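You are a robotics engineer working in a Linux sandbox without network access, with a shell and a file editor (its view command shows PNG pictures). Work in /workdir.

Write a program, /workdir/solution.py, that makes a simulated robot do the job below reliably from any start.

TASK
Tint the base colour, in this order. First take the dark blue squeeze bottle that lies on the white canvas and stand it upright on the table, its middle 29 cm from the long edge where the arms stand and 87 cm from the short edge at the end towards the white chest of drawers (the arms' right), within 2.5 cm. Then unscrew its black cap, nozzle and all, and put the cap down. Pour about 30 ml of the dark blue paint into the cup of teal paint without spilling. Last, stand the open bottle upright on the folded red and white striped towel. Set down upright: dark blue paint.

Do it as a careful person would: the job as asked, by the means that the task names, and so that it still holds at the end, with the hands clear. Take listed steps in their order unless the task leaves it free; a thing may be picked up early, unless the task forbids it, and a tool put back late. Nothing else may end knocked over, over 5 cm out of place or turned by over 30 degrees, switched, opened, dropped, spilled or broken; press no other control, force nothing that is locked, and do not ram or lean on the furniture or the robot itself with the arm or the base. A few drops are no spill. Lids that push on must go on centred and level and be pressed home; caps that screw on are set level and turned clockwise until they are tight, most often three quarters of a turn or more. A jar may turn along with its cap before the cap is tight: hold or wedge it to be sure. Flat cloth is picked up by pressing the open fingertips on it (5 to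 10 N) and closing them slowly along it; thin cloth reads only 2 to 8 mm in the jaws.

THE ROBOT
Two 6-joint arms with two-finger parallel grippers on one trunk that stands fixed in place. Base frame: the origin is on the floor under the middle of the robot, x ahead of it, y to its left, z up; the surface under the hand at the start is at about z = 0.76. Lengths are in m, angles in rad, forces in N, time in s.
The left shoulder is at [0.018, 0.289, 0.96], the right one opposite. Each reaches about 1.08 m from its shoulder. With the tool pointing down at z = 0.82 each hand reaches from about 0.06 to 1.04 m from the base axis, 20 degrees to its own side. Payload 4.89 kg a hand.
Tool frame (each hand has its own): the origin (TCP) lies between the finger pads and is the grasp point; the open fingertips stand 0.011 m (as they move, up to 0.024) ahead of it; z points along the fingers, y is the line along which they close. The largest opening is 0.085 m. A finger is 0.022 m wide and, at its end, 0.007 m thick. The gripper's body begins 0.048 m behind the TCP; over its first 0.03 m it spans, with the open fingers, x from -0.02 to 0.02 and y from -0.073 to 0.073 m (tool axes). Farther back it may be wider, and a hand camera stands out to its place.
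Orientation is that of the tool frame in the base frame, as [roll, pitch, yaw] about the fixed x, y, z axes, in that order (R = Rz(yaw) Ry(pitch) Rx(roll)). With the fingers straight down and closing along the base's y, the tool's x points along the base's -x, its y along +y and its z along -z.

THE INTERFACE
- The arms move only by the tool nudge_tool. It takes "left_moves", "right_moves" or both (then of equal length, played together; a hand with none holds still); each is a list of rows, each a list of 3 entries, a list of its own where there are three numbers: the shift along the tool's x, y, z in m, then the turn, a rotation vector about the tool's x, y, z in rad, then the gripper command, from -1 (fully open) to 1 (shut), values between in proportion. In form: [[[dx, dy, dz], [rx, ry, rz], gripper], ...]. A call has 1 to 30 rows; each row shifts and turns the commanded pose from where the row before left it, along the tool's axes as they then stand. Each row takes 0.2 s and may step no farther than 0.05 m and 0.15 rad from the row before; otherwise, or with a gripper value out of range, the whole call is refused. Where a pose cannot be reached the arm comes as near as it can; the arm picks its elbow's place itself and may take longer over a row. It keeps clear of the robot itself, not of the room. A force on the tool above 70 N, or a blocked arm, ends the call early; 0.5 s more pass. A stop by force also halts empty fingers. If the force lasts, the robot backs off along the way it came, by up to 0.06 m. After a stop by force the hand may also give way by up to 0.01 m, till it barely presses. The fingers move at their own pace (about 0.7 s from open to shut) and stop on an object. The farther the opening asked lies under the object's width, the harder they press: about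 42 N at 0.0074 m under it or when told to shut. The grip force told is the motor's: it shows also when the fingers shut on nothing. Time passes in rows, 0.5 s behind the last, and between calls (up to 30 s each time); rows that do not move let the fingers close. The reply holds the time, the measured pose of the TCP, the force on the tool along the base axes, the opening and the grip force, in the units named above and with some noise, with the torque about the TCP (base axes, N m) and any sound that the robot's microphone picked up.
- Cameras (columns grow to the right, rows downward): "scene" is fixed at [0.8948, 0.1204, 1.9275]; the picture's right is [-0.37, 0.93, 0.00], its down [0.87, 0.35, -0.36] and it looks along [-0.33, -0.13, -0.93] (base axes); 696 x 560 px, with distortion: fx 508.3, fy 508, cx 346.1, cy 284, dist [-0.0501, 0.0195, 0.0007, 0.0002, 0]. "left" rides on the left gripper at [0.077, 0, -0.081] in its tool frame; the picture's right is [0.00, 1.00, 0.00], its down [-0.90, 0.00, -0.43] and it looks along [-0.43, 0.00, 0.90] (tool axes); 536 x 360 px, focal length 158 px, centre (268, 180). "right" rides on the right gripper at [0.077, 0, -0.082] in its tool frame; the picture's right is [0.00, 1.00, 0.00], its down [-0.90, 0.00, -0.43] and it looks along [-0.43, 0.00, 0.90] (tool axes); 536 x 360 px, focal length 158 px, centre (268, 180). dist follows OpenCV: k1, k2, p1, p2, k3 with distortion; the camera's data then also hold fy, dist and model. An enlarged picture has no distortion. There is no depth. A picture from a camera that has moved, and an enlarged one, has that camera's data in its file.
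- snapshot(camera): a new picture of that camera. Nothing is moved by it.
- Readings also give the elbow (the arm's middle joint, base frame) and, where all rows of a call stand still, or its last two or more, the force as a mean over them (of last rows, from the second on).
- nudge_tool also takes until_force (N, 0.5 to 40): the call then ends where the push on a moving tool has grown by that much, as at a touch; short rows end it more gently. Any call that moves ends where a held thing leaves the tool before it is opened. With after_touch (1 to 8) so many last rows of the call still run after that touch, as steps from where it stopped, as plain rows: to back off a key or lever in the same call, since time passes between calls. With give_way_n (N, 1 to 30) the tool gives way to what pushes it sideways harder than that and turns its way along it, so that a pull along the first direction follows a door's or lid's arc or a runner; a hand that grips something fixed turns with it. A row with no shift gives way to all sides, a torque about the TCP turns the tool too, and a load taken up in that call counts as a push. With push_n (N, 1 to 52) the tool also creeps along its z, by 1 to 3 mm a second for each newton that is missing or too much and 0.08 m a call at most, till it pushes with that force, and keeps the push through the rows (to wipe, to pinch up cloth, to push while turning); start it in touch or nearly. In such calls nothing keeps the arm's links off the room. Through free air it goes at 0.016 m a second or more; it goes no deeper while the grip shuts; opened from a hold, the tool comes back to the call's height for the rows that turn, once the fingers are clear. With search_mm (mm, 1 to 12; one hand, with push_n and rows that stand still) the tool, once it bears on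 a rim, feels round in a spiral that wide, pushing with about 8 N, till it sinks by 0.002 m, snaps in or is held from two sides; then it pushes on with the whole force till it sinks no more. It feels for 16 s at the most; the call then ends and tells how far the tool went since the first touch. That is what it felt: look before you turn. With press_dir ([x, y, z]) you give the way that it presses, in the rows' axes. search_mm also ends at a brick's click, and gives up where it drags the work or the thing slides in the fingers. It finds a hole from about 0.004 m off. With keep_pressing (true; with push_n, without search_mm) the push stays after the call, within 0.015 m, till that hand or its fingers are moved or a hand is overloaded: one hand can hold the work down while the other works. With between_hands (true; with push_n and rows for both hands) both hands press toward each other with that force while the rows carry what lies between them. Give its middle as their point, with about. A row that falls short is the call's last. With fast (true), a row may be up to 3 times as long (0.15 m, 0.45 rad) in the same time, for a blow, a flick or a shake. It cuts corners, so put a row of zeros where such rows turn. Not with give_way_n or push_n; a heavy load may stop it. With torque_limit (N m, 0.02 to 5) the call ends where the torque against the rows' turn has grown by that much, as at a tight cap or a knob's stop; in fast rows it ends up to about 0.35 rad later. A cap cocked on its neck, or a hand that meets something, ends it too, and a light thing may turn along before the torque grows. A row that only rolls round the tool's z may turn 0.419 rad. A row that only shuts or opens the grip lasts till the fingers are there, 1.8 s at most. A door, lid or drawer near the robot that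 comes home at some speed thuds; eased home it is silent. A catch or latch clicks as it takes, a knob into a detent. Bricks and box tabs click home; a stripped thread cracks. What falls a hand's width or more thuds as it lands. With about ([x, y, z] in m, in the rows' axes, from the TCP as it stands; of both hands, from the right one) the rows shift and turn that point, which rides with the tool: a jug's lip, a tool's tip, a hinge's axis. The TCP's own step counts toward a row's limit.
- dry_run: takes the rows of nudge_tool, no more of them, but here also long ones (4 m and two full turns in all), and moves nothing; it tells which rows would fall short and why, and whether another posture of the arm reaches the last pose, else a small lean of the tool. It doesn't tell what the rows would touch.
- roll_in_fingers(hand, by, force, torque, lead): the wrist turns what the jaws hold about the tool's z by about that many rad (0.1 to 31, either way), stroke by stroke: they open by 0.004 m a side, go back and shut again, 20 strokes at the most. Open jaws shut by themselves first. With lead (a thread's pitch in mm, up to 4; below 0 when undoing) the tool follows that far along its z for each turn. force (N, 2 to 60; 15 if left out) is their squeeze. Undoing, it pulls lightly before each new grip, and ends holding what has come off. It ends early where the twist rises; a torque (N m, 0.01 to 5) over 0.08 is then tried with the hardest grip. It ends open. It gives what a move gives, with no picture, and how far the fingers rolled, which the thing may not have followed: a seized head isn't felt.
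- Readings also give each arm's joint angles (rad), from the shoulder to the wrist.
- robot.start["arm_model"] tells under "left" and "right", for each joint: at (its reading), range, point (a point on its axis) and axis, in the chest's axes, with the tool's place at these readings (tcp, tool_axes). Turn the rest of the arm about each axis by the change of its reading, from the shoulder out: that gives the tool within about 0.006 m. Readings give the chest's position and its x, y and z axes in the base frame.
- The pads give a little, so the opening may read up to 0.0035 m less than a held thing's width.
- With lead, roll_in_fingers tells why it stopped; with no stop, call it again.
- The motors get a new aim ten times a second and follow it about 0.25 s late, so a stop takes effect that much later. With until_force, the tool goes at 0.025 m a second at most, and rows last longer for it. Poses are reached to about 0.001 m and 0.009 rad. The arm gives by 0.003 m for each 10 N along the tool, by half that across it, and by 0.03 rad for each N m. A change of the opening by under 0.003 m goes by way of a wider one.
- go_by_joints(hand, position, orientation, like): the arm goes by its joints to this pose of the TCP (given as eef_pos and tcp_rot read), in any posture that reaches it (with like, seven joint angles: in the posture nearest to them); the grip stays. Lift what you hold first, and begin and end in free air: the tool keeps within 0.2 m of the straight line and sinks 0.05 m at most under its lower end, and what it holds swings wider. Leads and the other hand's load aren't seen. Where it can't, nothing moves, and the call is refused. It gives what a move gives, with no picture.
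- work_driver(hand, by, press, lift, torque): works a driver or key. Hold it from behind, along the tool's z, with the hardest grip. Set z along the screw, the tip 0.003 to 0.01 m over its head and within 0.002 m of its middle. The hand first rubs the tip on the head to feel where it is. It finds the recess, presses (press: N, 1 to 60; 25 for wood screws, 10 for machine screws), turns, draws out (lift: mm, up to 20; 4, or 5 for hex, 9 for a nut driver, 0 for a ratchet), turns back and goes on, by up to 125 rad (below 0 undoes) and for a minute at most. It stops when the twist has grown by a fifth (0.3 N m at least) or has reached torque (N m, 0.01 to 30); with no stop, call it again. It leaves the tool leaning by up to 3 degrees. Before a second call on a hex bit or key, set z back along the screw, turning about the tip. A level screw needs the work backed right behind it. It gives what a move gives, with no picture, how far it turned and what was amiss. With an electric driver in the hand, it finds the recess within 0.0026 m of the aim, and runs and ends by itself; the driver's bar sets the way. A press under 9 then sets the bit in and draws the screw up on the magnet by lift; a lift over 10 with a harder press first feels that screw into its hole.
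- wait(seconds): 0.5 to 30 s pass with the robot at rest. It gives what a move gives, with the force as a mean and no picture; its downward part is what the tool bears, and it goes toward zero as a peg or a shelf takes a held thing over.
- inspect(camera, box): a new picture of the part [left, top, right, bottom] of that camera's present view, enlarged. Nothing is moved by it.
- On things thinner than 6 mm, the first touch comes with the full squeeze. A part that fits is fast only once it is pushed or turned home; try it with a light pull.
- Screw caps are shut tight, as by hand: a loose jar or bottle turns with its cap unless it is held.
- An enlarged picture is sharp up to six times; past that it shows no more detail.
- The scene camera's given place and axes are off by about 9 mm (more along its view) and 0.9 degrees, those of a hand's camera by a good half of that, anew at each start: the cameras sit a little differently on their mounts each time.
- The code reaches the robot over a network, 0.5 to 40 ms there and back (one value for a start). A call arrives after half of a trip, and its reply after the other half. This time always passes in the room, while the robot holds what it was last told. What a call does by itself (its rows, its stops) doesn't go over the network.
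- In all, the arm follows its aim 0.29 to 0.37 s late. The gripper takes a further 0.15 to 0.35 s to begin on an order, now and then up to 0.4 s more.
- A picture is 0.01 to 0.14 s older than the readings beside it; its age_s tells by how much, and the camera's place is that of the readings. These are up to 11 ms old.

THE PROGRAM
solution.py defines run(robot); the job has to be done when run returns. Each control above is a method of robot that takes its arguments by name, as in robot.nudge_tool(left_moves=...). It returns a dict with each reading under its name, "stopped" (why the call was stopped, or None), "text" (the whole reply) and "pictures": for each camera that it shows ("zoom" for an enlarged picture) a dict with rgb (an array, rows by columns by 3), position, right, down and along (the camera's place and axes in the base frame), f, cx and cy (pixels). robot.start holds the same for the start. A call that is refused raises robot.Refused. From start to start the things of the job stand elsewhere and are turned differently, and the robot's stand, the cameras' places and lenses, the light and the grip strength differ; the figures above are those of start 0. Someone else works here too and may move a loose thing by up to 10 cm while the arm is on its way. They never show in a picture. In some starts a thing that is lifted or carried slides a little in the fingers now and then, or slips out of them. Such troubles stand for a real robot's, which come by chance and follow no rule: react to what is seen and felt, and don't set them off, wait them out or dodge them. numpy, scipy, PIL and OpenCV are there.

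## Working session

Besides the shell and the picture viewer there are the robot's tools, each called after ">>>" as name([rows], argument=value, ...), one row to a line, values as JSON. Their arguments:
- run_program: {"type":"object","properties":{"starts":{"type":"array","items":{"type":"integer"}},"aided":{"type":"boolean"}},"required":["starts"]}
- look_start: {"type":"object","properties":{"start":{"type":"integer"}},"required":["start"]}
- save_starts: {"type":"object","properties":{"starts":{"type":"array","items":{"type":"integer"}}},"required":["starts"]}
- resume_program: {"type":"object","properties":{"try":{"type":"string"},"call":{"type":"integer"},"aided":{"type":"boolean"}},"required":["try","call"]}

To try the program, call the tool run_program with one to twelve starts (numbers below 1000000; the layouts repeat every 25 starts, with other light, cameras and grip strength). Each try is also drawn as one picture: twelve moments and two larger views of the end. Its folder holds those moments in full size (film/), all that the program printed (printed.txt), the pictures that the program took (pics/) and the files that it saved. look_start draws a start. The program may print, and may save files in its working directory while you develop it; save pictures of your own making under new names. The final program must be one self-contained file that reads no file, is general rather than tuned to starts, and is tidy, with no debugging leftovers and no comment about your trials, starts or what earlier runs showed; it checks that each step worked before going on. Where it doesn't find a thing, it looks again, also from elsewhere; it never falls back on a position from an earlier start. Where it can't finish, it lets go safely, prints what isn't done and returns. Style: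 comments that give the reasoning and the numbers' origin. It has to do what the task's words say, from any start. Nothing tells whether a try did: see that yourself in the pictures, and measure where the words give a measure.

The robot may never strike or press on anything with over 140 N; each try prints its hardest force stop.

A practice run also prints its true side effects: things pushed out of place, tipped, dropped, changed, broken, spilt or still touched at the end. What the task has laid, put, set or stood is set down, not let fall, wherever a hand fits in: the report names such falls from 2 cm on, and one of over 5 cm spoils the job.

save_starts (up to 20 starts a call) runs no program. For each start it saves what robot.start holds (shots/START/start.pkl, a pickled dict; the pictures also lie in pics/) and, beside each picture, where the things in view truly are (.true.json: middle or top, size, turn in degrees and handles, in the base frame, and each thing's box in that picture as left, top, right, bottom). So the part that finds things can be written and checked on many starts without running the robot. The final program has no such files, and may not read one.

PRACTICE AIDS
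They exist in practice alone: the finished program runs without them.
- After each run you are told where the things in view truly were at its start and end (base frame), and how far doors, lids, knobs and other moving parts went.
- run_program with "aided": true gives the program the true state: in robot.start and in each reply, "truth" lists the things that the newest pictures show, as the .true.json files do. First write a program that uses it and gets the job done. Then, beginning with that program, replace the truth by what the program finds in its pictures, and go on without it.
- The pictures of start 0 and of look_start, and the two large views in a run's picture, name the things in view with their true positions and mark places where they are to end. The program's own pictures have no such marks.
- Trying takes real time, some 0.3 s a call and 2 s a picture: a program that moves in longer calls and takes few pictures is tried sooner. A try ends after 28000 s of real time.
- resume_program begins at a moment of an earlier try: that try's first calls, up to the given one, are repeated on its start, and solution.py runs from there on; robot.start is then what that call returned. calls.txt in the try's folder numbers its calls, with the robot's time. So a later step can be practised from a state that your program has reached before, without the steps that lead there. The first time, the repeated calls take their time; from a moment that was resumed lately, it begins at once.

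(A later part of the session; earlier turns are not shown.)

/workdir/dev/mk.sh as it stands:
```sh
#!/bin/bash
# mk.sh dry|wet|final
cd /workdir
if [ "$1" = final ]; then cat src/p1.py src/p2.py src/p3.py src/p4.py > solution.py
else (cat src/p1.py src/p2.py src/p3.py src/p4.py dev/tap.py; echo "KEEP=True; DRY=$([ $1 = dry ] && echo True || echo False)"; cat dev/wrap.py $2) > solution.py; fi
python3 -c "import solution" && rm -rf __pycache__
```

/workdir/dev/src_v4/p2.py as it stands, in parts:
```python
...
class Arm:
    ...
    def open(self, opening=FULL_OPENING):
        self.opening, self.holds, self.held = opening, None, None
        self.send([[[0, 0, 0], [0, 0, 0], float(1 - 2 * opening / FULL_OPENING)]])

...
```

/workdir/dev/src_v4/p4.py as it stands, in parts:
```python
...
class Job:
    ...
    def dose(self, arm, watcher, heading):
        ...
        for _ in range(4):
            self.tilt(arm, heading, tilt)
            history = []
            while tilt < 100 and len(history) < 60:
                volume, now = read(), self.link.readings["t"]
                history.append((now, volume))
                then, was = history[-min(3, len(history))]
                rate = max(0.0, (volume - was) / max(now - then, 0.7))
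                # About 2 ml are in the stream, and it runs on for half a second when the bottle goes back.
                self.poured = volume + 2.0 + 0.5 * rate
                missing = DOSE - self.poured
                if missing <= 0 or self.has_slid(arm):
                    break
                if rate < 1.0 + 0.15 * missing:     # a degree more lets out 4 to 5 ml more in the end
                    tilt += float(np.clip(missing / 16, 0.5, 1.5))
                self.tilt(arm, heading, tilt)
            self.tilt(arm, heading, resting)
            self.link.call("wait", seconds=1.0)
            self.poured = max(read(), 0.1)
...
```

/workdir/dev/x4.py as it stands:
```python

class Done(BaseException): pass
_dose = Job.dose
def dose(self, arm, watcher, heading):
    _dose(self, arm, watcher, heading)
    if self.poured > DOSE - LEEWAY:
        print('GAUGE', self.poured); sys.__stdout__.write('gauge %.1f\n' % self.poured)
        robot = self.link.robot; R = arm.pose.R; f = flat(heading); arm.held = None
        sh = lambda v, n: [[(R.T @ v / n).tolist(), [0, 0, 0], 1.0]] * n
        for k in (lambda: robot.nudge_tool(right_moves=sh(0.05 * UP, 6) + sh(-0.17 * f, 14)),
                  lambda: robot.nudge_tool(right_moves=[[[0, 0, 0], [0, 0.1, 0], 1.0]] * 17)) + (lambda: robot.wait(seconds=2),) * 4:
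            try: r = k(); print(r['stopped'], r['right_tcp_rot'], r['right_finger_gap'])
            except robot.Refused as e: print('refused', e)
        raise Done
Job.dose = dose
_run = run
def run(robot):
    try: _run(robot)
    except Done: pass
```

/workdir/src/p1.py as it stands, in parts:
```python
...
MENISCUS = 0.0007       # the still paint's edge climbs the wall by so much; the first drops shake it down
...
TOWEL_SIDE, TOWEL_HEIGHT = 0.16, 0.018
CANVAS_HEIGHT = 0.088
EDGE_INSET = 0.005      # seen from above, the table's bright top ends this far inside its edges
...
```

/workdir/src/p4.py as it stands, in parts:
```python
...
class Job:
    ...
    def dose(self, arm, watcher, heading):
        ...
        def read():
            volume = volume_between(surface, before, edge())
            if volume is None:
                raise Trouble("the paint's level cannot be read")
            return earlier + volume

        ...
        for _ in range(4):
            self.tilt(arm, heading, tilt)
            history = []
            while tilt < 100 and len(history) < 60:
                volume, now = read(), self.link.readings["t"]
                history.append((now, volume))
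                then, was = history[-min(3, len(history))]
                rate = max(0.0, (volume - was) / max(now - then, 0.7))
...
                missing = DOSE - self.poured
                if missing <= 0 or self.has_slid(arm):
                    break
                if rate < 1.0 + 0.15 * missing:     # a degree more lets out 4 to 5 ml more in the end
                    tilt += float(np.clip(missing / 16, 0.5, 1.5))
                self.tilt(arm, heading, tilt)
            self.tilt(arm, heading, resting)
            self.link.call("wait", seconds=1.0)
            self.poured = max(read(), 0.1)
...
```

>>> run_program(starts=[312,313,314,315,316,317])

```text
start 312: the program ran to its end; ended at 200 s after 138 calls; force stops 0; side effects: spilled 94 ml or g; navy bottle is still touched; something was spilt; picture: runs/031_start312/film.png
truly, at the start (base frame, m): dark blue paint bottle middle [0.876, -0.041, 0.87], turned -92.0 degrees; table middle top [0.705, 0.05, 0.76], turned -90.0 degrees; paint cup middle [0.518, -0.316, 0.816], turned 44.0 degrees; folded tea towel middle [0.569, 0.252, 0.768], turned 83.0 degrees; teal paint bottle middle [0.874, 0.142, 0.87], turned -91.0 degrees; gold paint bottle middle [0.873, 0.097, 0.87], turned -91.0 degrees; cream paint bottle middle [0.874, 0.053, 0.87], turned -91.0 degrees; green paint bottle middle [0.873, 0.009, 0.87], turned -91.0 degrees
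truly, at the end (base frame, m): dark blue paint bottle middle [0.517, -0.549, 0.985], turned 23.0 degrees; table middle top [0.705, 0.05, 0.76], turned -90.0 degrees; paint cup middle [0.518, -0.316, 0.816], turned 44.0 degrees; folded tea towel middle [0.569, 0.252, 0.768], turned 83.0 degrees; paint stirrer middle [0.78, -0.615, 0.762], turned -8.0 degrees; white paint scale tare button middle [0.701, -0.814, 0.779], slid to -0.0 (shut 0.0, open 0.002); dark blue paint bottle nozzle middle [0.695, 0.132, 0.785], turned to 0.0 degrees (shut 0.0, open 180.0); dark blue paint bottle cap middle [0.695, 0.132, 0.767], turned -16.0 degrees; green paint bottle middle [0.873, 0.009, 0.87], turned -91.0 degrees; white paint scale middle [0.78, -0.765, 0.769], turned -90.0 degrees; stand cup middle [0.837, -0.375, 0.786], turned -10.0 degrees; cream paint bottle middle [0.874, 0.053, 0.87], turned -91.0 degrees; gold paint bottle middle [0.873, 0.097, 0.87], turned -91.0 degrees
truly, parts that move: white paint scale tare button slides from 0 (shut) to 2 (open) mm: -0 at the start, -0 to -0 on the way, -0 at the end; teal paint bottle nozzle turns from 0 (shut) to 180 (open) degrees: 0 at the start, 0 to 0 on the way, 0 at the end; gold paint bottle nozzle turns from 0 (shut) to 180 (open) degrees: -0 at the start, -0 to -0 on the way, 0 at the end; dark blue paint bottle nozzle turns from 0 (shut) to 180 (open) degrees: 0 at the start, 0 to 0 on the way, 0 at the end; green paint bottle nozzle turns from 0 (shut) to 180 (open) degrees: 0 at the start, 0 to 0 on the way, 0 at the end; cream paint bottle nozzle turns from 0 (shut) to 180 (open) degrees: 0 at the start, 0 to 0 on the way, 0 at the end
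gauge 32.4

start 313: the program ran to its end; ended at 199 s after 142 calls; force stops 0; side effects: spilled 93 ml or g; navy bottle is still touched; something was spilt; picture: runs/031_start313/film.png
truly, at the start (base frame, m): dark blue paint bottle middle [0.826, 0.009, 0.87], turned -92.0 degrees; table middle top [0.655, 0.1, 0.76], turned -90.0 degrees; paint cup middle [0.411, -0.346, 0.816], turned 177.0 degrees; folded tea towel middle [0.459, 0.374, 0.768], turned -140.0 degrees; teal paint bottle middle [0.824, 0.192, 0.87], turned -91.0 degrees; gold paint bottle middle [0.823, 0.147, 0.87], turned -91.0 degrees; cream paint bottle middle [0.824, 0.103, 0.87], turned -91.0 degrees; teal paint bottle cap middle [0.881, 0.191, 0.87], turned -91.0 degrees; green paint bottle middle [0.823, 0.059, 0.87], turned -91.0 degrees; gold paint bottle cap middle [0.88, 0.146, 0.87], turned -91.0 degrees; teal paint bottle nozzle middle [0.899, 0.19, 0.87], turned to 0.0 degrees (shut 0.0, open 180.0); gold paint bottle nozzle middle [0.899, 0.146, 0.87], turned to -0.0 degrees (shut 0.0, open 180.0); cream paint bottle cap middle [0.881, 0.102, 0.87], turned -91.0 degrees; cream paint bottle nozzle middle [0.9, 0.102, 0.87], turned to 0.0 degrees (shut 0.0, open 180.0); green paint bottle cap middle [0.88, 0.058, 0.87], turned -91.0 degrees; green paint bottle nozzle middle [0.898, 0.057, 0.87], turned to 0.0 degrees (shut 0.0, open 180.0)
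truly, at the end (base frame, m): dark blue paint bottle middle [0.411, -0.571, 0.988], turned 22.0 degrees; table middle top [0.655, 0.1, 0.76], turned -90.0 degrees; paint cup middle [0.411, -0.346, 0.816], turned 177.0 degrees; folded tea towel middle [0.459, 0.374, 0.768], turned -140.0 degrees; white paint scale tare button middle [0.651, -0.764, 0.779], slid to -0.0 (shut 0.0, open 0.002); paint stirrer middle [0.73, -0.565, 0.762], turned -8.0 degrees; white paint scale middle [0.73, -0.715, 0.769], turned -90.0 degrees
truly, parts that move: teal paint bottle nozzle turns from 0 (shut) to 180 (open) degrees: 0 at the start, 0 to 0 on the way, 0 at the end; gold paint bottle nozzle turns from 0 (shut) to 180 (open) degrees: -0 at the start, -0 to -0 on the way, 0 at the end; cream paint bottle nozzle turns from 0 (shut) to 180 (open) degrees: 0 at the start, 0 to 0 on the way, 0 at the end; green paint bottle nozzle turns from 0 (shut) to 180 (open) degrees: 0 at the start, 0 to 0 on the way, 0 at the end; white paint scale tare button slides from 0 (shut) to 2 (open) mm: -0 at the start, -0 to -0 on the way, -0 at the end; dark blue paint bottle nozzle turns from 0 (shut) to 180 (open) degrees: 0 at the start, 0 to 0 on the way, 0 at the end
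gauge 31.4

start 314: the program ran to its end; ended at 234 s after 152 calls; force stops 0; side effects: spilled 100 ml or g; navy bottle is still touched; something was spilt; picture: runs/031_start314/film.png
truly, at the start (base frame, m): dark blue paint bottle middle [0.876, 0.009, 0.87], turned -92.0 degrees; table middle top [0.705, 0.1, 0.76], turned -90.0 degrees; paint cup middle [0.484, -0.193, 0.816], turned -141.0 degrees; folded tea towel middle [0.555, 0.475, 0.768], turned -46.0 degrees
truly, at the end (base frame, m): dark blue paint bottle middle [0.485, -0.422, 0.989], turned 155.0 degrees; table middle top [0.705, 0.1, 0.76], turned -90.0 degrees; paint cup middle [0.484, -0.193, 0.816], turned -141.0 degrees; folded tea towel middle [0.555, 0.475, 0.768], turned -46.0 degrees; dark blue paint bottle nozzle middle [0.695, 0.18, 0.785], turned to 0.0 degrees (shut 0.0, open 180.0); dark blue paint bottle cap middle [0.695, 0.18, 0.767], turned -126.0 degrees; paint stirrer middle [0.78, -0.565, 0.762], turned -8.0 degrees; green paint bottle middle [0.873, 0.059, 0.87], turned -91.0 degrees; stand cup middle [0.837, -0.325, 0.786], turned -10.0 degrees; cream paint bottle middle [0.874, 0.103, 0.87], turned -91.0 degrees; gold paint bottle middle [0.873, 0.147, 0.87], turned -91.0 degrees
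truly, parts that move: white paint scale tare button slides from 0 (shut) to 2 (open) mm: -0 at the start, -0 to -0 on the way, -0 at the end; dark blue paint bottle nozzle turns from 0 (shut) to 180 (open) degrees: 0 at the start, 0 to 0 on the way, 0 at the end; green paint bottle nozzle turns from 0 (shut) to 180 (open) degrees: 0 at the start, 0 to 0 on the way, 0 at the end; cream paint bottle nozzle turns from 0 (shut) to 180 (open) degrees: 0 at the start, 0 to 0 on the way, 0 at the end; gold paint bottle nozzle turns from 0 (shut) to 180 (open) degrees: -0 at the start, -0 to -0 on the way, 0 at the end; teal paint bottle nozzle turns from 0 (shut) to 180 (open) degrees: 0 at the start, 0 to 0 on the way, 0 at the end
gauge 27.5

start 315: the program ran to its end; ended at 200 s after 131 calls; force stops 0; side effects: spilled 101 ml or g; navy bottle is still touched; something was spilt; picture: runs/031_start315/film.png
truly, at the start (base frame, m): dark blue paint bottle middle [0.926, -0.041, 0.87], turned -92.0 degrees; table middle top [0.755, 0.05, 0.76], turned -90.0 degrees; paint cup middle [0.633, -0.163, 0.816], turned -150.0 degrees; folded tea towel middle [0.68, 0.322, 0.768], turned -70.0 degrees
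truly, at the end (base frame, m): dark blue paint bottle middle [0.635, -0.39, 0.989], turned 24.0 degrees; table middle top [0.755, 0.05, 0.76], turned -90.0 degrees; paint cup middle [0.633, -0.163, 0.816], turned -150.0 degrees; folded tea towel middle [0.68, 0.322, 0.768], turned -70.0 degrees; green paint bottle middle [0.923, 0.009, 0.87], turned -91.0 degrees; cream paint bottle middle [0.924, 0.053, 0.87], turned -91.0 degrees; gold paint bottle middle [0.923, 0.097, 0.87], turned -91.0 degrees; green paint bottle cap middle [0.98, 0.008, 0.87], turned -91.0 degrees; green paint bottle nozzle middle [0.998, 0.007, 0.87], turned to 0.0 degrees (shut 0.0, open 180.0); teal paint bottle middle [0.924, 0.142, 0.87], turned -91.0 degrees; cream paint bottle cap middle [0.981, 0.052, 0.87], turned -91.0 degrees; cream paint bottle nozzle middle [0.999, 0.052, 0.87], turned to 0.0 degrees (shut 0.0, open 180.0); stand cup middle [0.887, -0.375, 0.786], turned -10.0 degrees; gold paint bottle cap middle [0.98, 0.096, 0.87], turned -91.0 degrees; dark blue paint bottle nozzle middle [0.748, 0.191, 0.785], turned to 0.0 degrees (shut 0.0, open 180.0); canvas middle [1.0, 0.05, 0.83], turned -90.0 degrees
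truly, parts that move: white paint scale tare button slides from 0 (shut) to 2 (open) mm: -0 at the start, -0 to -0 on the way, -0 at the end; teal paint bottle nozzle turns from 0 (shut) to 180 (open) degrees: 0 at the start, 0 to 0 on the way, 0 at the end; gold paint bottle nozzle turns from 0 (shut) to 180 (open) degrees: -0 at the start, -0 to -0 on the way, 0 at the end; dark blue paint bottle nozzle turns from 0 (shut) to 180 (open) degrees: 0 at the start, 0 to 0 on the way, 0 at the end; green paint bottle nozzle turns from 0 (shut) to 180 (open) degrees: 0 at the start, 0 to 0 on the way, 0 at the end; cream paint bottle nozzle turns from 0 (shut) to 180 (open) degrees: 0 at the start, 0 to 0 on the way, 0 at the end
gauge 27.7

start 316: the program ran to its end; ended at 193 s after 134 calls; force stops 0; side effects: spilled 97 ml or g; navy bottle is still touched; something was spilt; picture: runs/031_start316/film.png
truly, at the start (base frame, m): dark blue paint bottle middle [0.876, 0.009, 0.87], turned -92.0 degrees; table middle top [0.705, 0.1, 0.76], turned -90.0 degrees; paint cup middle [0.498, -0.357, 0.816], turned -27.0 degrees; folded tea towel middle [0.627, 0.334, 0.768], turned 62.0 degrees; teal paint bottle middle [0.874, 0.192, 0.87], turned -91.0 degrees; gold paint bottle middle [0.873, 0.147, 0.87], turned -91.0 degrees
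truly, at the end (base frame, m): dark blue paint bottle middle [0.498, -0.583, 0.988], turned 95.0 degrees; table middle top [0.705, 0.1, 0.76], turned -90.0 degrees; paint cup middle [0.498, -0.357, 0.816], turned -27.0 degrees; folded tea towel middle [0.627, 0.334, 0.768], turned 62.0 degrees; white paint scale tare button middle [0.701, -0.764, 0.779], slid to -0.0 (shut 0.0, open 0.002); paint stirrer middle [0.78, -0.565, 0.762], turned -8.0 degrees; white paint scale middle [0.78, -0.715, 0.769], turned -90.0 degrees; stand cup middle [0.837, -0.325, 0.786], turned -10.0 degrees
truly, parts that move: white paint scale tare button slides from 0 (shut) to 2 (open) mm: -0 at the start, -0 to -0 on the way, -0 at the end; teal paint bottle nozzle turns from 0 (shut) to 180 (open) degrees: 0 at the start, 0 to 0 on the way, 0 at the end; gold paint bottle nozzle turns from 0 (shut) to 180 (open) degrees: -0 at the start, -0 to -0 on the way, 0 at the end; dark blue paint bottle nozzle turns from 0 (shut) to 180 (open) degrees: 0 at the start, 0 to 0 on the way, 0 at the end; green paint bottle nozzle turns from 0 (shut) to 180 (open) degrees: 0 at the start, 0 to 0 on the way, 0 at the end; cream paint bottle nozzle turns from 0 (shut) to 180 (open) degrees: 0 at the start, 0 to 0 on the way, 0 at the end
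gauge 30.7

start 317: the program ran to its end; ended at 193 s after 139 calls; force stops 0; side effects: spilled 95 ml or g; navy bottle is still touched; something was spilt; picture: runs/031_start317/film.png
truly, at the start (base frame, m): dark blue paint bottle middle [0.826, 0.009, 0.87], turned -92.0 degrees; table middle top [0.655, 0.1, 0.76], turned -90.0 degrees; paint cup middle [0.391, -0.293, 0.816], turned -104.0 degrees; folded tea towel middle [0.514, 0.47, 0.768], turned 172.0 degrees; teal paint bottle middle [0.824, 0.192, 0.87], turned -91.0 degrees; gold paint bottle middle [0.823, 0.147, 0.87], turned -91.0 degrees; stand cup middle [0.787, -0.325, 0.786], turned -10.0 degrees; cream paint bottle middle [0.824, 0.103, 0.87], turned -91.0 degrees; stand cup middle [0.788, 0.523, 0.786], turned -80.0 degrees; teal paint bottle cap middle [0.881, 0.191, 0.87], turned -91.0 degrees
truly, at the end (base frame, m): dark blue paint bottle middle [0.389, -0.517, 0.984], turned 15.0 degrees; table middle top [0.655, 0.1, 0.76], turned -90.0 degrees; paint cup middle [0.391, -0.293, 0.816], turned -104.0 degrees; folded tea towel middle [0.514, 0.47, 0.768], turned 172.0 degrees; white paint scale tare button middle [0.651, -0.764, 0.779], slid to -0.0 (shut 0.0, open 0.002); paint stirrer middle [0.73, -0.565, 0.762], turned -8.0 degrees
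truly, parts that move: white paint scale tare button slides from 0 (shut) to 2 (open) mm: -0 at the start, -0 to -0 on the way, -0 at the end; dark blue paint bottle nozzle turns from 0 (shut) to 180 (open) degrees: 0 at the start, 0 to 0 on the way, 0 at the end; green paint bottle nozzle turns from 0 (shut) to 180 (open) degrees: 0 at the start, 0 to 0 on the way, 0 at the end; cream paint bottle nozzle turns from 0 (shut) to 180 (open) degrees: 0 at the start, 0 to 0 on the way, 0 at the end; gold paint bottle nozzle turns from 0 (shut) to 180 (open) degrees: -0 at the start, -0 to -0 on the way, 0 at the end; teal paint bottle nozzle turns from 0 (shut) to 180 (open) degrees: 0 at the start, 0 to 0 on the way, 0 at the end
gauge 30.6
```

```bash
cd /workdir; cp dev/solution_v4.py solution.py; for d in runs/031_*; do echo $d; grep -h "level#" $d/log.txt | awk '{printf "%s@%s ", $6, $5}'; echo; grep -h -A7 GAUGE $d/log.txt | tail -2; grep -h "Trouble\|slid" $d/log.txt; done
```

```text
runs/031_start312
-3.0@72.9 0.4@74.5 0.3@76.1 4.0@77.6 6.4@78.9 11.5@80.1 18.2@80.2 20.3@80.3 21.4@80.2 24.9@80.8 26.2@80.8 26.5@80.1 27.2@81.3 28.0@81.8 32.4@50.1 
None [3.14, -1.112, -1.567] 0.0438
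None [3.14, -1.112, -1.567] 0.0438
       hold#84 slid True [-2.1  0.  16.9] 28.8 true-believed None tilt None 1.1 gap 0.0438
       hold#86 slid True [-0.4  0.   7.7] 29.8 true-believed None tilt None 49.0 gap 0.0438
runs/031_start313
-1.2@72.8 -0.4@74.5 0.8@76.2 4.1@77.3 6.3@79.0 12.2@80.2 17.5@80.2 20.5@80.2 21.0@80.2 23.9@80.7 25.7@80.7 26.0@80.7 26.5@81.2 27.4@81.7 30.7@82.3 31.4@49.8 
None [3.14, -1.173, -1.567] 0.0433
None [-3.141, -1.173, -1.567] 0.0433
runs/031_start314
-0.9@73.1 -0.5@74.7 0.2@75.8 1.1@77.7 6.4@78.7 7.3@80.5 14.0@81.2 20.0@81.7 21.4@81.6 25.4@81.2 26.9@81.6 27.5@50.2 
None [3.133, -1.531, -1.562] 0.0432
None [3.131, -1.531, -1.562] 0.0432
Trouble: the right hand has lost its hold.
       hold#108 slid True [4.7 0.  6.7] 30.2 true-believed None tilt None 0.5 gap 0.0432
runs/031_start315
-1.9@72.8 0.8@74.3 1.9@76.2 5.4@77.8 8.1@78.5 13.6@80.2 16.8@79.9 21.2@79.9 22.3@79.9 24.2@80.3 26.8@80.6 27.7@49.7 
None [-3.112, -1.522, -1.601] 0.0433
None [-3.112, -1.522, -1.602] 0.0433
runs/031_start316
-0.8@73.0 -0.5@74.4 0.1@75.9 2.1@77.4 6.2@79.0 7.3@80.4 14.3@81.5 20.0@81.5 23.1@81.5 26.1@81.2 26.3@81.5 27.8@81.5 30.7@50.1 
None [3.142, -1.157, -1.574] 0.043
None [3.142, -1.157, -1.574] 0.043
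runs/031_start317
-2.1@73.0 -0.0@74.3 0.2@76.0 3.7@77.6 6.8@78.8 12.1@80.3 16.8@80.3 20.3@80.3 23.4@79.8 26.2@80.3 26.7@80.2 26.9@80.2 27.3@80.7 28.1@81.3 30.6@50.0 
None [-3.138, -1.119, -1.573] 0.0434
None [-3.138, -1.119, -1.573] 0.0434
```

```bash
cd /workdir; python3 - <<'EOF'
p='src/p4.py'; s=open(p).read()
old='''                # About 2 ml are in the stream, and it runs on for half a second when the bottle goes back.
                self.poured = volume + 2.0 + 0.5 * rate
'''
new='''                # The edge sticks to the wall and climbs in jumps, so once the paint runs (2 ml is more than the
                # noise), the last readings are reckoned on at the rate of a thin stream. About 1.2 ml are on
                # their way, and the stream runs on for half a second when the bottle goes back.
                reckoned = [v + TRICKLE * (now - t) for t, v in history[-4:] if v > history[0][1] + 2.0]
                self.poured = max([volume + 0.5 * rate] + reckoned) + 1.2
'''
assert old in s
open(p,'w').write(s.replace(old,new))
p='src/p1.py'; s=open(p).read()
old="TOWEL_SIDE, TOWEL_HEIGHT = 0.16, 0.018\n"
new="TRICKLE = 1.6           # ml a second, when the tilt grows by half a degree at a time\n"+old
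open(p,'w').write(s.replace(old,new))
EOF
dev/mk.sh wet dev/x4.py
```

```text
(no output)
```

>>> run_program(starts=[318,319,320,321,322,323,324])

```text
start 318: the program ran to its end; ended at 188 s after 134 calls; force stops 0; side effects: spilled 96 ml or g; navy bottle is still touched; something was spilt; picture: runs/032_start318/film.png
truly, at the start (base frame, m): dark blue paint bottle middle [0.926, -0.091, 0.87], turned -92.0 degrees; table middle top [0.755, 0.0, 0.76], turned -90.0 degrees; paint cup middle [0.61, -0.258, 0.816], turned -62.0 degrees; folded tea towel middle [0.532, 0.244, 0.768], turned -146.0 degrees
truly, at the end (base frame, m): dark blue paint bottle middle [0.608, -0.485, 0.986], turned 23.0 degrees; table middle top [0.755, 0.0, 0.76], turned -90.0 degrees; paint cup middle [0.61, -0.258, 0.816], turned -62.0 degrees; folded tea towel middle [0.532, 0.244, 0.768], turned -146.0 degrees; dark blue paint bottle nozzle middle [0.746, 0.081, 0.785], turned to 0.0 degrees (shut 0.0, open 180.0); dark blue paint bottle cap middle [0.746, 0.081, 0.767], turned -13.0 degrees; green paint bottle middle [0.923, -0.041, 0.87], turned -91.0 degrees; cream paint bottle middle [0.924, 0.003, 0.87], turned -91.0 degrees; stand cup middle [0.887, -0.425, 0.786], turned -10.0 degrees; gold paint bottle middle [0.923, 0.047, 0.87], turned -91.0 degrees; paint stirrer middle [0.83, -0.665, 0.762], turned -8.0 degrees; teal paint bottle middle [0.924, 0.092, 0.87], turned -91.0 degrees; green paint bottle cap middle [0.98, -0.042, 0.87], turned -91.0 degrees; cream paint bottle cap middle [0.981, 0.002, 0.87], turned -91.0 degrees; green paint bottle nozzle middle [0.998, -0.043, 0.87], turned to 0.0 degrees (shut 0.0, open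 180.0); gold paint bottle cap middle [0.98, 0.046, 0.87], turned -91.0 degrees
truly, parts that move: white paint scale tare button slides from 0 (shut) to 2 (open) mm: -0 at the start, -0 to -0 on the way, -0 at the end; dark blue paint bottle nozzle turns from 0 (shut) to 180 (open) degrees: 0 at the start, 0 to 0 on the way, 0 at the end; green paint bottle nozzle turns from 0 (shut) to 180 (open) degrees: 0 at the start, 0 to 0 on the way, 0 at the end; cream paint bottle nozzle turns from 0 (shut) to 180 (open) degrees: 0 at the start, 0 to 0 on the way, 0 at the end; gold paint bottle nozzle turns from 0 (shut) to 180 (open) degrees: -0 at the start, -0 to -0 on the way, 0 at the end; teal paint bottle nozzle turns from 0 (shut) to 180 (open) degrees: 0 at the start, 0 to 0 on the way, 0 at the end
gauge 31.4

start 319: the program ran to its end; ended at 204 s after 134 calls; force stops 0; side effects: spilled 96 ml or g; navy bottle is still touched; something was spilt; picture: runs/032_start319/film.png
truly, at the start (base frame, m): dark blue paint bottle middle [0.826, -0.041, 0.87], turned -92.0 degrees; table middle top [0.655, 0.05, 0.76], turned -90.0 degrees; paint cup middle [0.439, -0.3, 0.816], turned 42.0 degrees; folded tea towel middle [0.491, 0.386, 0.768], turned 129.0 degrees; teal paint bottle middle [0.824, 0.142, 0.87], turned -91.0 degrees; gold paint bottle middle [0.823, 0.097, 0.87], turned -91.0 degrees; cream paint bottle middle [0.824, 0.053, 0.87], turned -91.0 degrees; green paint bottle middle [0.823, 0.009, 0.87], turned -91.0 degrees; teal paint bottle cap middle [0.881, 0.141, 0.87], turned -91.0 degrees; gold paint bottle cap middle [0.88, 0.096, 0.87], turned -91.0 degrees; teal paint bottle nozzle middle [0.899,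 0.14, 0.87], turned to 0.0 degrees (shut 0.0, open 180.0); gold paint bottle nozzle middle [0.899, 0.096, 0.87], turned to -0.0 degrees (shut 0.0, open 180.0); cream paint bottle cap middle [0.881, 0.052, 0.87], turned -91.0 degrees
truly, at the end (base frame, m): dark blue paint bottle middle [0.436, -0.529, 0.987], turned 147.0 degrees; table middle top [0.655, 0.05, 0.76], turned -90.0 degrees; paint cup middle [0.439, -0.3, 0.816], turned 42.0 degrees; folded tea towel middle [0.491, 0.386, 0.768], turned 129.0 degrees; paint stirrer middle [0.73, -0.615, 0.762], turned -8.0 degrees; dark blue paint bottle nozzle middle [0.648, 0.132, 0.785], turned to 0.0 degrees (shut 0.0, open 180.0); dark blue paint bottle cap middle [0.648, 0.132, 0.767], turned -109.0 degrees; white paint scale tare button middle [0.651, -0.814, 0.779], slid to -0.0 (shut 0.0, open 0.002); green paint bottle middle [0.823, 0.009, 0.87], turned -91.0 degrees; stand cup middle [0.787, -0.375, 0.786], turned -10.0 degrees; cream paint bottle middle [0.824, 0.053, 0.87], turned -91.0 degrees; white paint scale middle [0.73, -0.765, 0.769], turned -90.0 degrees
truly, parts that move: teal paint bottle nozzle turns from 0 (shut) to 180 (open) degrees: 0 at the start, 0 to 0 on the way, 0 at the end; gold paint bottle nozzle turns from 0 (shut) to 180 (open) degrees: -0 at the start, -0 to -0 on the way, 0 at the end; white paint scale tare button slides from 0 (shut) to 2 (open) mm: -0 at the start, -0 to -0 on the way, -0 at the end; dark blue paint bottle nozzle turns from 0 (shut) to 180 (open) degrees: 0 at the start, 0 to 0 on the way, 0 at the end; green paint bottle nozzle turns from 0 (shut) to 180 (open) degrees: 0 at the start, 0 to 0 on the way, 0 at the end; cream paint bottle nozzle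 turns from 0 (shut) to 180 (open) degrees: 0 at the start, 0 to 0 on the way, 0 at the end
gauge 28.4

start 320: the program ran to its end; ended at 212 s after 155 calls; force stops 0; side effects: spilled 97 ml or g; navy bottle is still touched; something was spilt; picture: runs/032_start320/film.png
truly, at the start (base frame, m): dark blue paint bottle middle [0.876, 0.009, 0.87], turned -92.0 degrees; table middle top [0.705, 0.1, 0.76], turned -90.0 degrees; paint cup middle [0.442, -0.24, 0.816], turned -169.0 degrees; folded tea towel middle [0.522, 0.308, 0.768], turned -57.0 degrees; stand cup middle [0.837, -0.325, 0.786], turned -10.0 degrees; teal paint bottle middle [0.874, 0.192, 0.87], turned -91.0 degrees; gold paint bottle middle [0.873, 0.147, 0.87], turned -91.0 degrees; cream paint bottle middle [0.874, 0.103, 0.87], turned -91.0 degrees
truly, at the end (base frame, m): dark blue paint bottle middle [0.443, -0.463, 0.986], turned 18.0 degrees; table middle top [0.705, 0.1, 0.76], turned -90.0 degrees; paint cup middle [0.442, -0.24, 0.816], turned -169.0 degrees; folded tea towel middle [0.522, 0.308, 0.768], turned -57.0 degrees; dark blue paint bottle nozzle middle [0.693, 0.182, 0.785], turned to 0.0 degrees (shut 0.0, open 180.0); paint stirrer middle [0.78, -0.565, 0.762], turned -8.0 degrees; dark blue paint bottle cap middle [0.693, 0.182, 0.767], turned -6.0 degrees
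truly, parts that move: white paint scale tare button slides from 0 (shut) to 2 (open) mm: -0 at the start, -0 to -0 on the way, -0 at the end; dark blue paint bottle nozzle turns from 0 (shut) to 180 (open) degrees: 0 at the start, 0 to 0 on the way, 0 at the end; green paint bottle nozzle turns from 0 (shut) to 180 (open) degrees: 0 at the start, 0 to 0 on the way, 0 at the end; cream paint bottle nozzle turns from 0 (shut) to 180 (open) degrees: 0 at the start, 0 to 0 on the way, 0 at the end; gold paint bottle nozzle turns from 0 (shut) to 180 (open) degrees: -0 at the start, -0 to -0 on the way, 0 at the end; teal paint bottle nozzle turns from 0 (shut) to 180 (open) degrees: 0 at the start, 0 to 0 on the way, 0 at the end
gauge 30.1

start 321: the program ran to its end; ended at 199 s after 136 calls; force stops 0; side effects: spilled 96 ml or g; navy bottle is still touched; something was spilt; picture: runs/032_start321/film.png
truly, at the start (base frame, m): dark blue paint bottle middle [0.876, -0.041, 0.87], turned -92.0 degrees; table middle top [0.705, 0.05, 0.76], turned -90.0 degrees; paint cup middle [0.595, -0.326, 0.816], turned 18.0 degrees; folded tea towel middle [0.538, 0.192, 0.768], turned -114.0 degrees
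truly, at the end (base frame, m): dark blue paint bottle middle [0.595, -0.553, 0.984], turned 124.0 degrees; table middle top [0.705, 0.05, 0.76], turned -90.0 degrees; paint cup middle [0.595, -0.326, 0.816], turned 18.0 degrees; folded tea towel middle [0.538, 0.192, 0.768], turned -114.0 degrees; paint stirrer middle [0.78, -0.615, 0.762], turned -8.0 degrees; green paint bottle middle [0.873, 0.009, 0.87], turned -91.0 degrees; white paint scale middle [0.78, -0.765, 0.769], turned -90.0 degrees; stand cup middle [0.837, -0.375, 0.786], turned -10.0 degrees; cream paint bottle middle [0.874, 0.053, 0.87], turned -91.0 degrees; dark blue paint bottle nozzle middle [0.697, 0.13, 0.785], turned to 0.0 degrees (shut 0.0, open 180.0); dark blue paint bottle cap middle [0.697, 0.13, 0.767], turned -90.0 degrees; gold paint bottle middle [0.873, 0.097, 0.87], turned -91.0 degrees; green paint bottle cap middle [0.93, 0.008, 0.87], turned -91.0 degrees; green paint bottle nozzle middle [0.948, 0.007, 0.87], turned to 0.0 degrees (shut 0.0, open 180.0); cream paint bottle cap middle [0.931, 0.052, 0.87], turned -91.0 degrees; teal paint bottle middle [0.874, 0.142, 0.87], turned -91.0 degrees
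truly, parts that move: white paint scale tare button slides from 0 (shut) to 2 (open) mm: -0 at the start, -0 to -0 on the way, -0 at the end; teal paint bottle nozzle turns from 0 (shut) to 180 (open) degrees: 0 at the start, 0 to 0 on the way, 0 at the end; dark blue paint bottle nozzle turns from 0 (shut) to 180 (open) degrees: 0 at the start, 0 to 0 on the way, 0 at the end; green paint bottle nozzle turns from 0 (shut) to 180 (open) degrees: 0 at the start, 0 to 0 on the way, 0 at the end; cream paint bottle nozzle turns from 0 (shut) to 180 (open) degrees: 0 at the start, 0 to 0 on the way, 0 at the end; gold paint bottle nozzle turns from 0 (shut) to 180 (open) degrees: -0 at the start, -0 to -0 on the way, 0 at the end
gauge 31.2

start 322: the program ran to its end; ended at 198 s after 132 calls; force stops 0; side effects: spilled 99 ml or g; navy bottle is still touched; something was spilt; picture: runs/032_start322/film.png
truly, at the start (base frame, m): dark blue paint bottle middle [0.926, -0.091, 0.87], turned -92.0 degrees; table middle top [0.755, 0.0, 0.76], turned -90.0 degrees; paint cup middle [0.659, -0.468, 0.816], turned 52.0 degrees; folded tea towel middle [0.552, 0.362, 0.768], turned -8.0 degrees; teal paint bottle middle [0.924, 0.092, 0.87], turned -91.0 degrees
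truly, at the end (base frame, m): dark blue paint bottle middle [0.583, -0.682, 0.987], turned 2.0 degrees; table middle top [0.755, 0.0, 0.76], turned -90.0 degrees; paint cup middle [0.659, -0.468, 0.816], turned 52.0 degrees; folded tea towel middle [0.552, 0.362, 0.768], turned -8.0 degrees; white paint scale tare button middle [0.751, -0.864, 0.779], slid to -0.0 (shut 0.0, open 0.002); paint stirrer middle [0.83, -0.665, 0.762], turned -8.0 degrees; white paint scale middle [0.83, -0.815, 0.769], turned -90.0 degrees; stand cup middle [0.887, -0.425, 0.786], turned -10.0 degrees; green paint bottle middle [0.923, -0.041, 0.87], turned -91.0 degrees; cream paint bottle middle [0.924, 0.003, 0.87], turned -91.0 degrees; green paint bottle cap middle [0.98, -0.042, 0.87], turned -91.0 degrees; dark blue paint bottle nozzle middle [0.742, 0.081, 0.785], turned to 0.0 degrees (shut 0.0, open 180.0); green paint bottle nozzle middle [0.998, -0.043, 0.87], turned to 0.0 degrees (shut 0.0, open 180.0); gold paint bottle middle [0.923, 0.047, 0.87], turned -91.0 degrees; dark blue paint bottle cap middle [0.742, 0.081, 0.767], turned -13.0 degrees
truly, parts that move: white paint scale tare button slides from 0 (shut) to 2 (open) mm: -0 at the start, -0 to -0 on the way, -0 at the end; dark blue paint bottle nozzle turns from 0 (shut) to 180 (open) degrees: 0 at the start, 0 to 0 on the way, 0 at the end; green paint bottle nozzle turns from 0 (shut) to 180 (open) degrees: 0 at the start, 0 to 0 on the way, 0 at the end; cream paint bottle nozzle turns from 0 (shut) to 180 (open) degrees: 0 at the start, 0 to 0 on the way, 0 at the end; gold paint bottle nozzle turns from 0 (shut) to 180 (open) degrees: -0 at the start, -0 to -0 on the way, 0 at the end; teal paint bottle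 nozzle turns from 0 (shut) to 180 (open) degrees: 0 at the start, 0 to 0 on the way, 0 at the end
gauge 28.3

start 323: the program ran to its end; ended at 219 s after 157 calls; force stops 0; side effects: spilled 96 ml or g; navy bottle is still touched; something was spilt; picture: runs/032_start323/film.png
truly, at the start (base frame, m): dark blue paint bottle middle [0.926, -0.09, 0.87], turned -92.0 degrees; table middle top [0.755, 0.0, 0.76], turned -90.0 degrees; paint cup middle [0.555, -0.418, 0.816], turned 169.0 degrees; folded tea towel middle [0.667, 0.197, 0.768], turned -73.0 degrees
truly, at the end (base frame, m): dark blue paint bottle middle [0.556, -0.643, 0.999], turned 30.0 degrees; table middle top [0.755, 0.0, 0.76], turned -90.0 degrees; paint cup middle [0.555, -0.418, 0.816], turned 169.0 degrees; folded tea towel middle [0.667, 0.197, 0.768], turned -73.0 degrees; dark blue paint bottle nozzle middle [0.624, 0.022, 0.785], turned to 0.0 degrees (shut 0.0, open 180.0); dark blue paint bottle cap middle [0.624, 0.022, 0.767], turned 149.0 degrees; paint stirrer middle [0.83, -0.665, 0.762], turned -8.0 degrees; white paint scale tare button middle [0.751, -0.864, 0.779], slid to -0.0 (shut 0.0, open 0.002); white paint scale middle [0.83, -0.815, 0.769], turned -90.0 degrees; green paint bottle middle [0.923, -0.041, 0.87], turned -91.0 degrees; stand cup middle [0.888, -0.424, 0.786], turned -10.0 degrees
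truly, parts that move: white paint scale tare button slides from 0 (shut) to 2 (open) mm: -0 at the start, -0 to -0 on the way, -0 at the end; teal paint bottle nozzle turns from 0 (shut) to 180 (open) degrees: 0 at the start, 0 to 0 on the way, 0 at the end; gold paint bottle nozzle turns from 0 (shut) to 180 (open) degrees: -0 at the start, -0 to -0 on the way, 0 at the end; dark blue paint bottle nozzle turns from 0 (shut) to 180 (open) degrees: 0 at the start, 0 to 0 on the way, 0 at the end; green paint bottle nozzle turns from 0 (shut) to 180 (open) degrees: 0 at the start, 0 to 0 on the way, 0 at the end; cream paint bottle nozzle turns from 0 (shut) to 180 (open) degrees: 0 at the start, 0 to 0 on the way, 0 at the end
gauge 28.4

start 324: the program ran to its end; ended at 202 s after 131 calls; force stops 0; side effects: spilled 97 ml or g; navy bottle is still touched; something was spilt; picture: runs/032_start324/film.png
truly, at the start (base frame, m): dark blue paint bottle middle [0.876, -0.091, 0.87], turned -92.0 degrees; table middle top [0.705, 0.0, 0.76], turned -90.0 degrees; paint cup middle [0.455, -0.393, 0.816], turned -81.0 degrees; folded tea towel middle [0.594, 0.315, 0.768], turned -171.0 degrees
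truly, at the end (base frame, m): dark blue paint bottle middle [0.454, -0.617, 0.985], turned 20.0 degrees; table middle top [0.705, 0.0, 0.76], turned -90.0 degrees; paint cup middle [0.455, -0.393, 0.816], turned -81.0 degrees; folded tea towel middle [0.594, 0.315, 0.768], turned -171.0 degrees; paint stirrer middle [0.78, -0.665, 0.762], turned -8.0 degrees; white paint scale tare button middle [0.701, -0.864, 0.779], slid to -0.0 (shut 0.0, open 0.002); dark blue paint bottle nozzle middle [0.694, 0.078, 0.785], turned to 0.0 degrees (shut 0.0, open 180.0); white paint scale middle [0.78, -0.815, 0.769], turned -90.0 degrees; dark blue paint bottle cap middle [0.694, 0.078, 0.767], turned -21.0 degrees
truly, parts that move: white paint scale tare button slides from 0 (shut) to 2 (open) mm: -0 at the start, -0 to -0 on the way, -0 at the end; dark blue paint bottle nozzle turns from 0 (shut) to 180 (open) degrees: 0 at the start, 0 to 0 on the way, 0 at the end; green paint bottle nozzle turns from 0 (shut) to 180 (open) degrees: 0 at the start, 0 to 0 on the way, 0 at the end; cream paint bottle nozzle turns from 0 (shut) to 180 (open) degrees: 0 at the start, 0 to 0 on the way, 0 at the end; gold paint bottle nozzle turns from 0 (shut) to 180 (open) degrees: -0 at the start, -0 to -0 on the way, 0 at the end; teal paint bottle nozzle turns from 0 (shut) to 180 (open) degrees: 0 at the start, 0 to 0 on the way, 0 at the end
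gauge 30.9
```

```bash
cd /workdir; dev/mk.sh final; for d in runs/032_*; do echo $d; grep -h "level#" $d/log.txt | awk '{printf "%s@%s ", $6, $5}'; echo; grep -h "Trouble\|slid\|refused\|stop#" $d/log.txt; done
```

```text
runs/032_start318
-1.2@73.1 -0.4@74.2 0.4@76.4 4.3@77.4 6.5@78.8 12.4@80.4 17.0@80.4 20.4@79.8 20.7@80.3 24.5@80.8 27.0@80.8 26.3@80.8 26.8@81.3 31.4@50.0 
     stop#66 roll_in_fingers it has come off its thread and is still held
runs/032_start319
-2.4@73.0 -0.8@74.4 0.5@76.0 3.5@77.7 6.4@79.0 13.0@80.1 19.4@80.1 21.0@80.6 22.5@80.6 25.3@80.5 26.4@80.9 26.5@80.8 26.8@81.3 28.4@50.1 
     stop#66 roll_in_fingers it has come off its thread and is still held
runs/032_start320
-1.3@73.4 -1.0@74.2 0.3@75.8 1.9@77.7 6.0@78.8 10.6@80.4 14.9@80.5 19.4@80.4 20.7@80.4 23.7@80.4 25.7@79.8 25.7@80.4 26.8@80.9 26.5@81.3 30.1@50.3 
     stop#49 nudge_tool stopped in row 7 (right hand): the held thing left the tool; the commanded pose is now the measured one
Trouble: the right hand has lost its hold.
     stop#84 roll_in_fingers it has come off its thread and is still held
runs/032_start321
-2.6@73.4 -0.6@74.0 0.7@76.2 4.8@77.7 6.6@78.8 12.1@80.3 17.6@80.1 19.5@80.0 20.5@80.4 24.4@80.6 25.4@81.0 25.8@80.6 26.3@81.2 31.2@50.3 
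     stop#68 roll_in_fingers it has come off its thread and is still held
runs/032_start322
-1.9@73.1 1.5@74.5 1.4@75.8 3.8@77.5 7.7@79.1 13.5@80.1 19.3@80.5 22.5@80.0 23.2@80.5 26.5@80.2 26.9@80.0 27.9@80.4 28.3@50.0 
     stop#67 roll_in_fingers it has come off its thread and is still held
runs/032_start323
-0.9@73.0 -0.6@74.6 -0.4@76.1 1.1@77.2 2.5@79.1 7.5@80.6 10.3@81.7 15.3@81.6 20.0@81.8 21.5@81.6 22.2@81.7 23.6@82.4 26.8@82.6 27.5@82.8 27.7@83.0 28.4@49.7 
     stop#47 nudge_tool stopped in row 9 (right hand): the held thing left the tool; the commanded pose is now the measured one
Trouble: the right hand has lost its hold.
     stop#82 roll_in_fingers it has come off its thread and is still held
       hold#100 slid True [5.5 0.  8.2] 30.2 true-believed None tilt None 0.3 gap 0.0434
       hold#102 slid True [10.4  0.  11. ] 33.4 true-believed None tilt None 46.8 gap 0.0434
runs/032_start324
-0.8@73.1 0.0@74.6 0.5@75.8 4.6@77.3 6.8@79.4 13.8@80.0 19.7@80.0 20.5@80.5 24.9@80.1 26.1@80.4 26.4@80.0 26.9@81.1 30.9@49.9 
     stop#66 roll_in_fingers it has come off its thread and is still held
```

```bash
cd /workdir; dev/mk.sh final; awk 'length>120' solution.py | wc -l; diff solution.py dev/solution_v4.py; grep -n "open(\|pickle\|truth" solution.py | grep -v "arm.open\|def open"; cp solution.py dev/solution_v5.py; cp -r src dev/src_v5
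```

```text
0
37,38c37
< MENISCUS = 0.0007       # the still paint's edge climbs the wall by so much; the first drops shake it down
< TRICKLE = 1.6           # ml a second, when the tilt grows by half a degree at a time
---
> MENISCUS = 0.0009       # the still paint's edge climbs the wall by so much; the first drops shake it down
970c969
<     rise = np.percentile(rises, 25)         # splashes on the wall only ever make the edge look higher
---
>     rise = np.median(rises)
1495,1499c1494,1495
<                 # The edge sticks to the wall and climbs in jumps, so once the paint runs (2 ml is more than the
<                 # noise), the last readings are reckoned on at the rate of a thin stream. About 1.2 ml are on
<                 # their way, and the stream runs on for half a second when the bottle goes back.
<                 reckoned = [v + TRICKLE * (now - t) for t, v in history[-4:] if v > history[0][1] + 2.0]
<                 self.poured = max([volume + 0.5 * rate] + reckoned) + 1.2
---
>                 # About 2 ml are in the stream, and it runs on for half a second when the bottle goes back.
>                 self.poured = volume + 2.0 + 0.5 * rate
```

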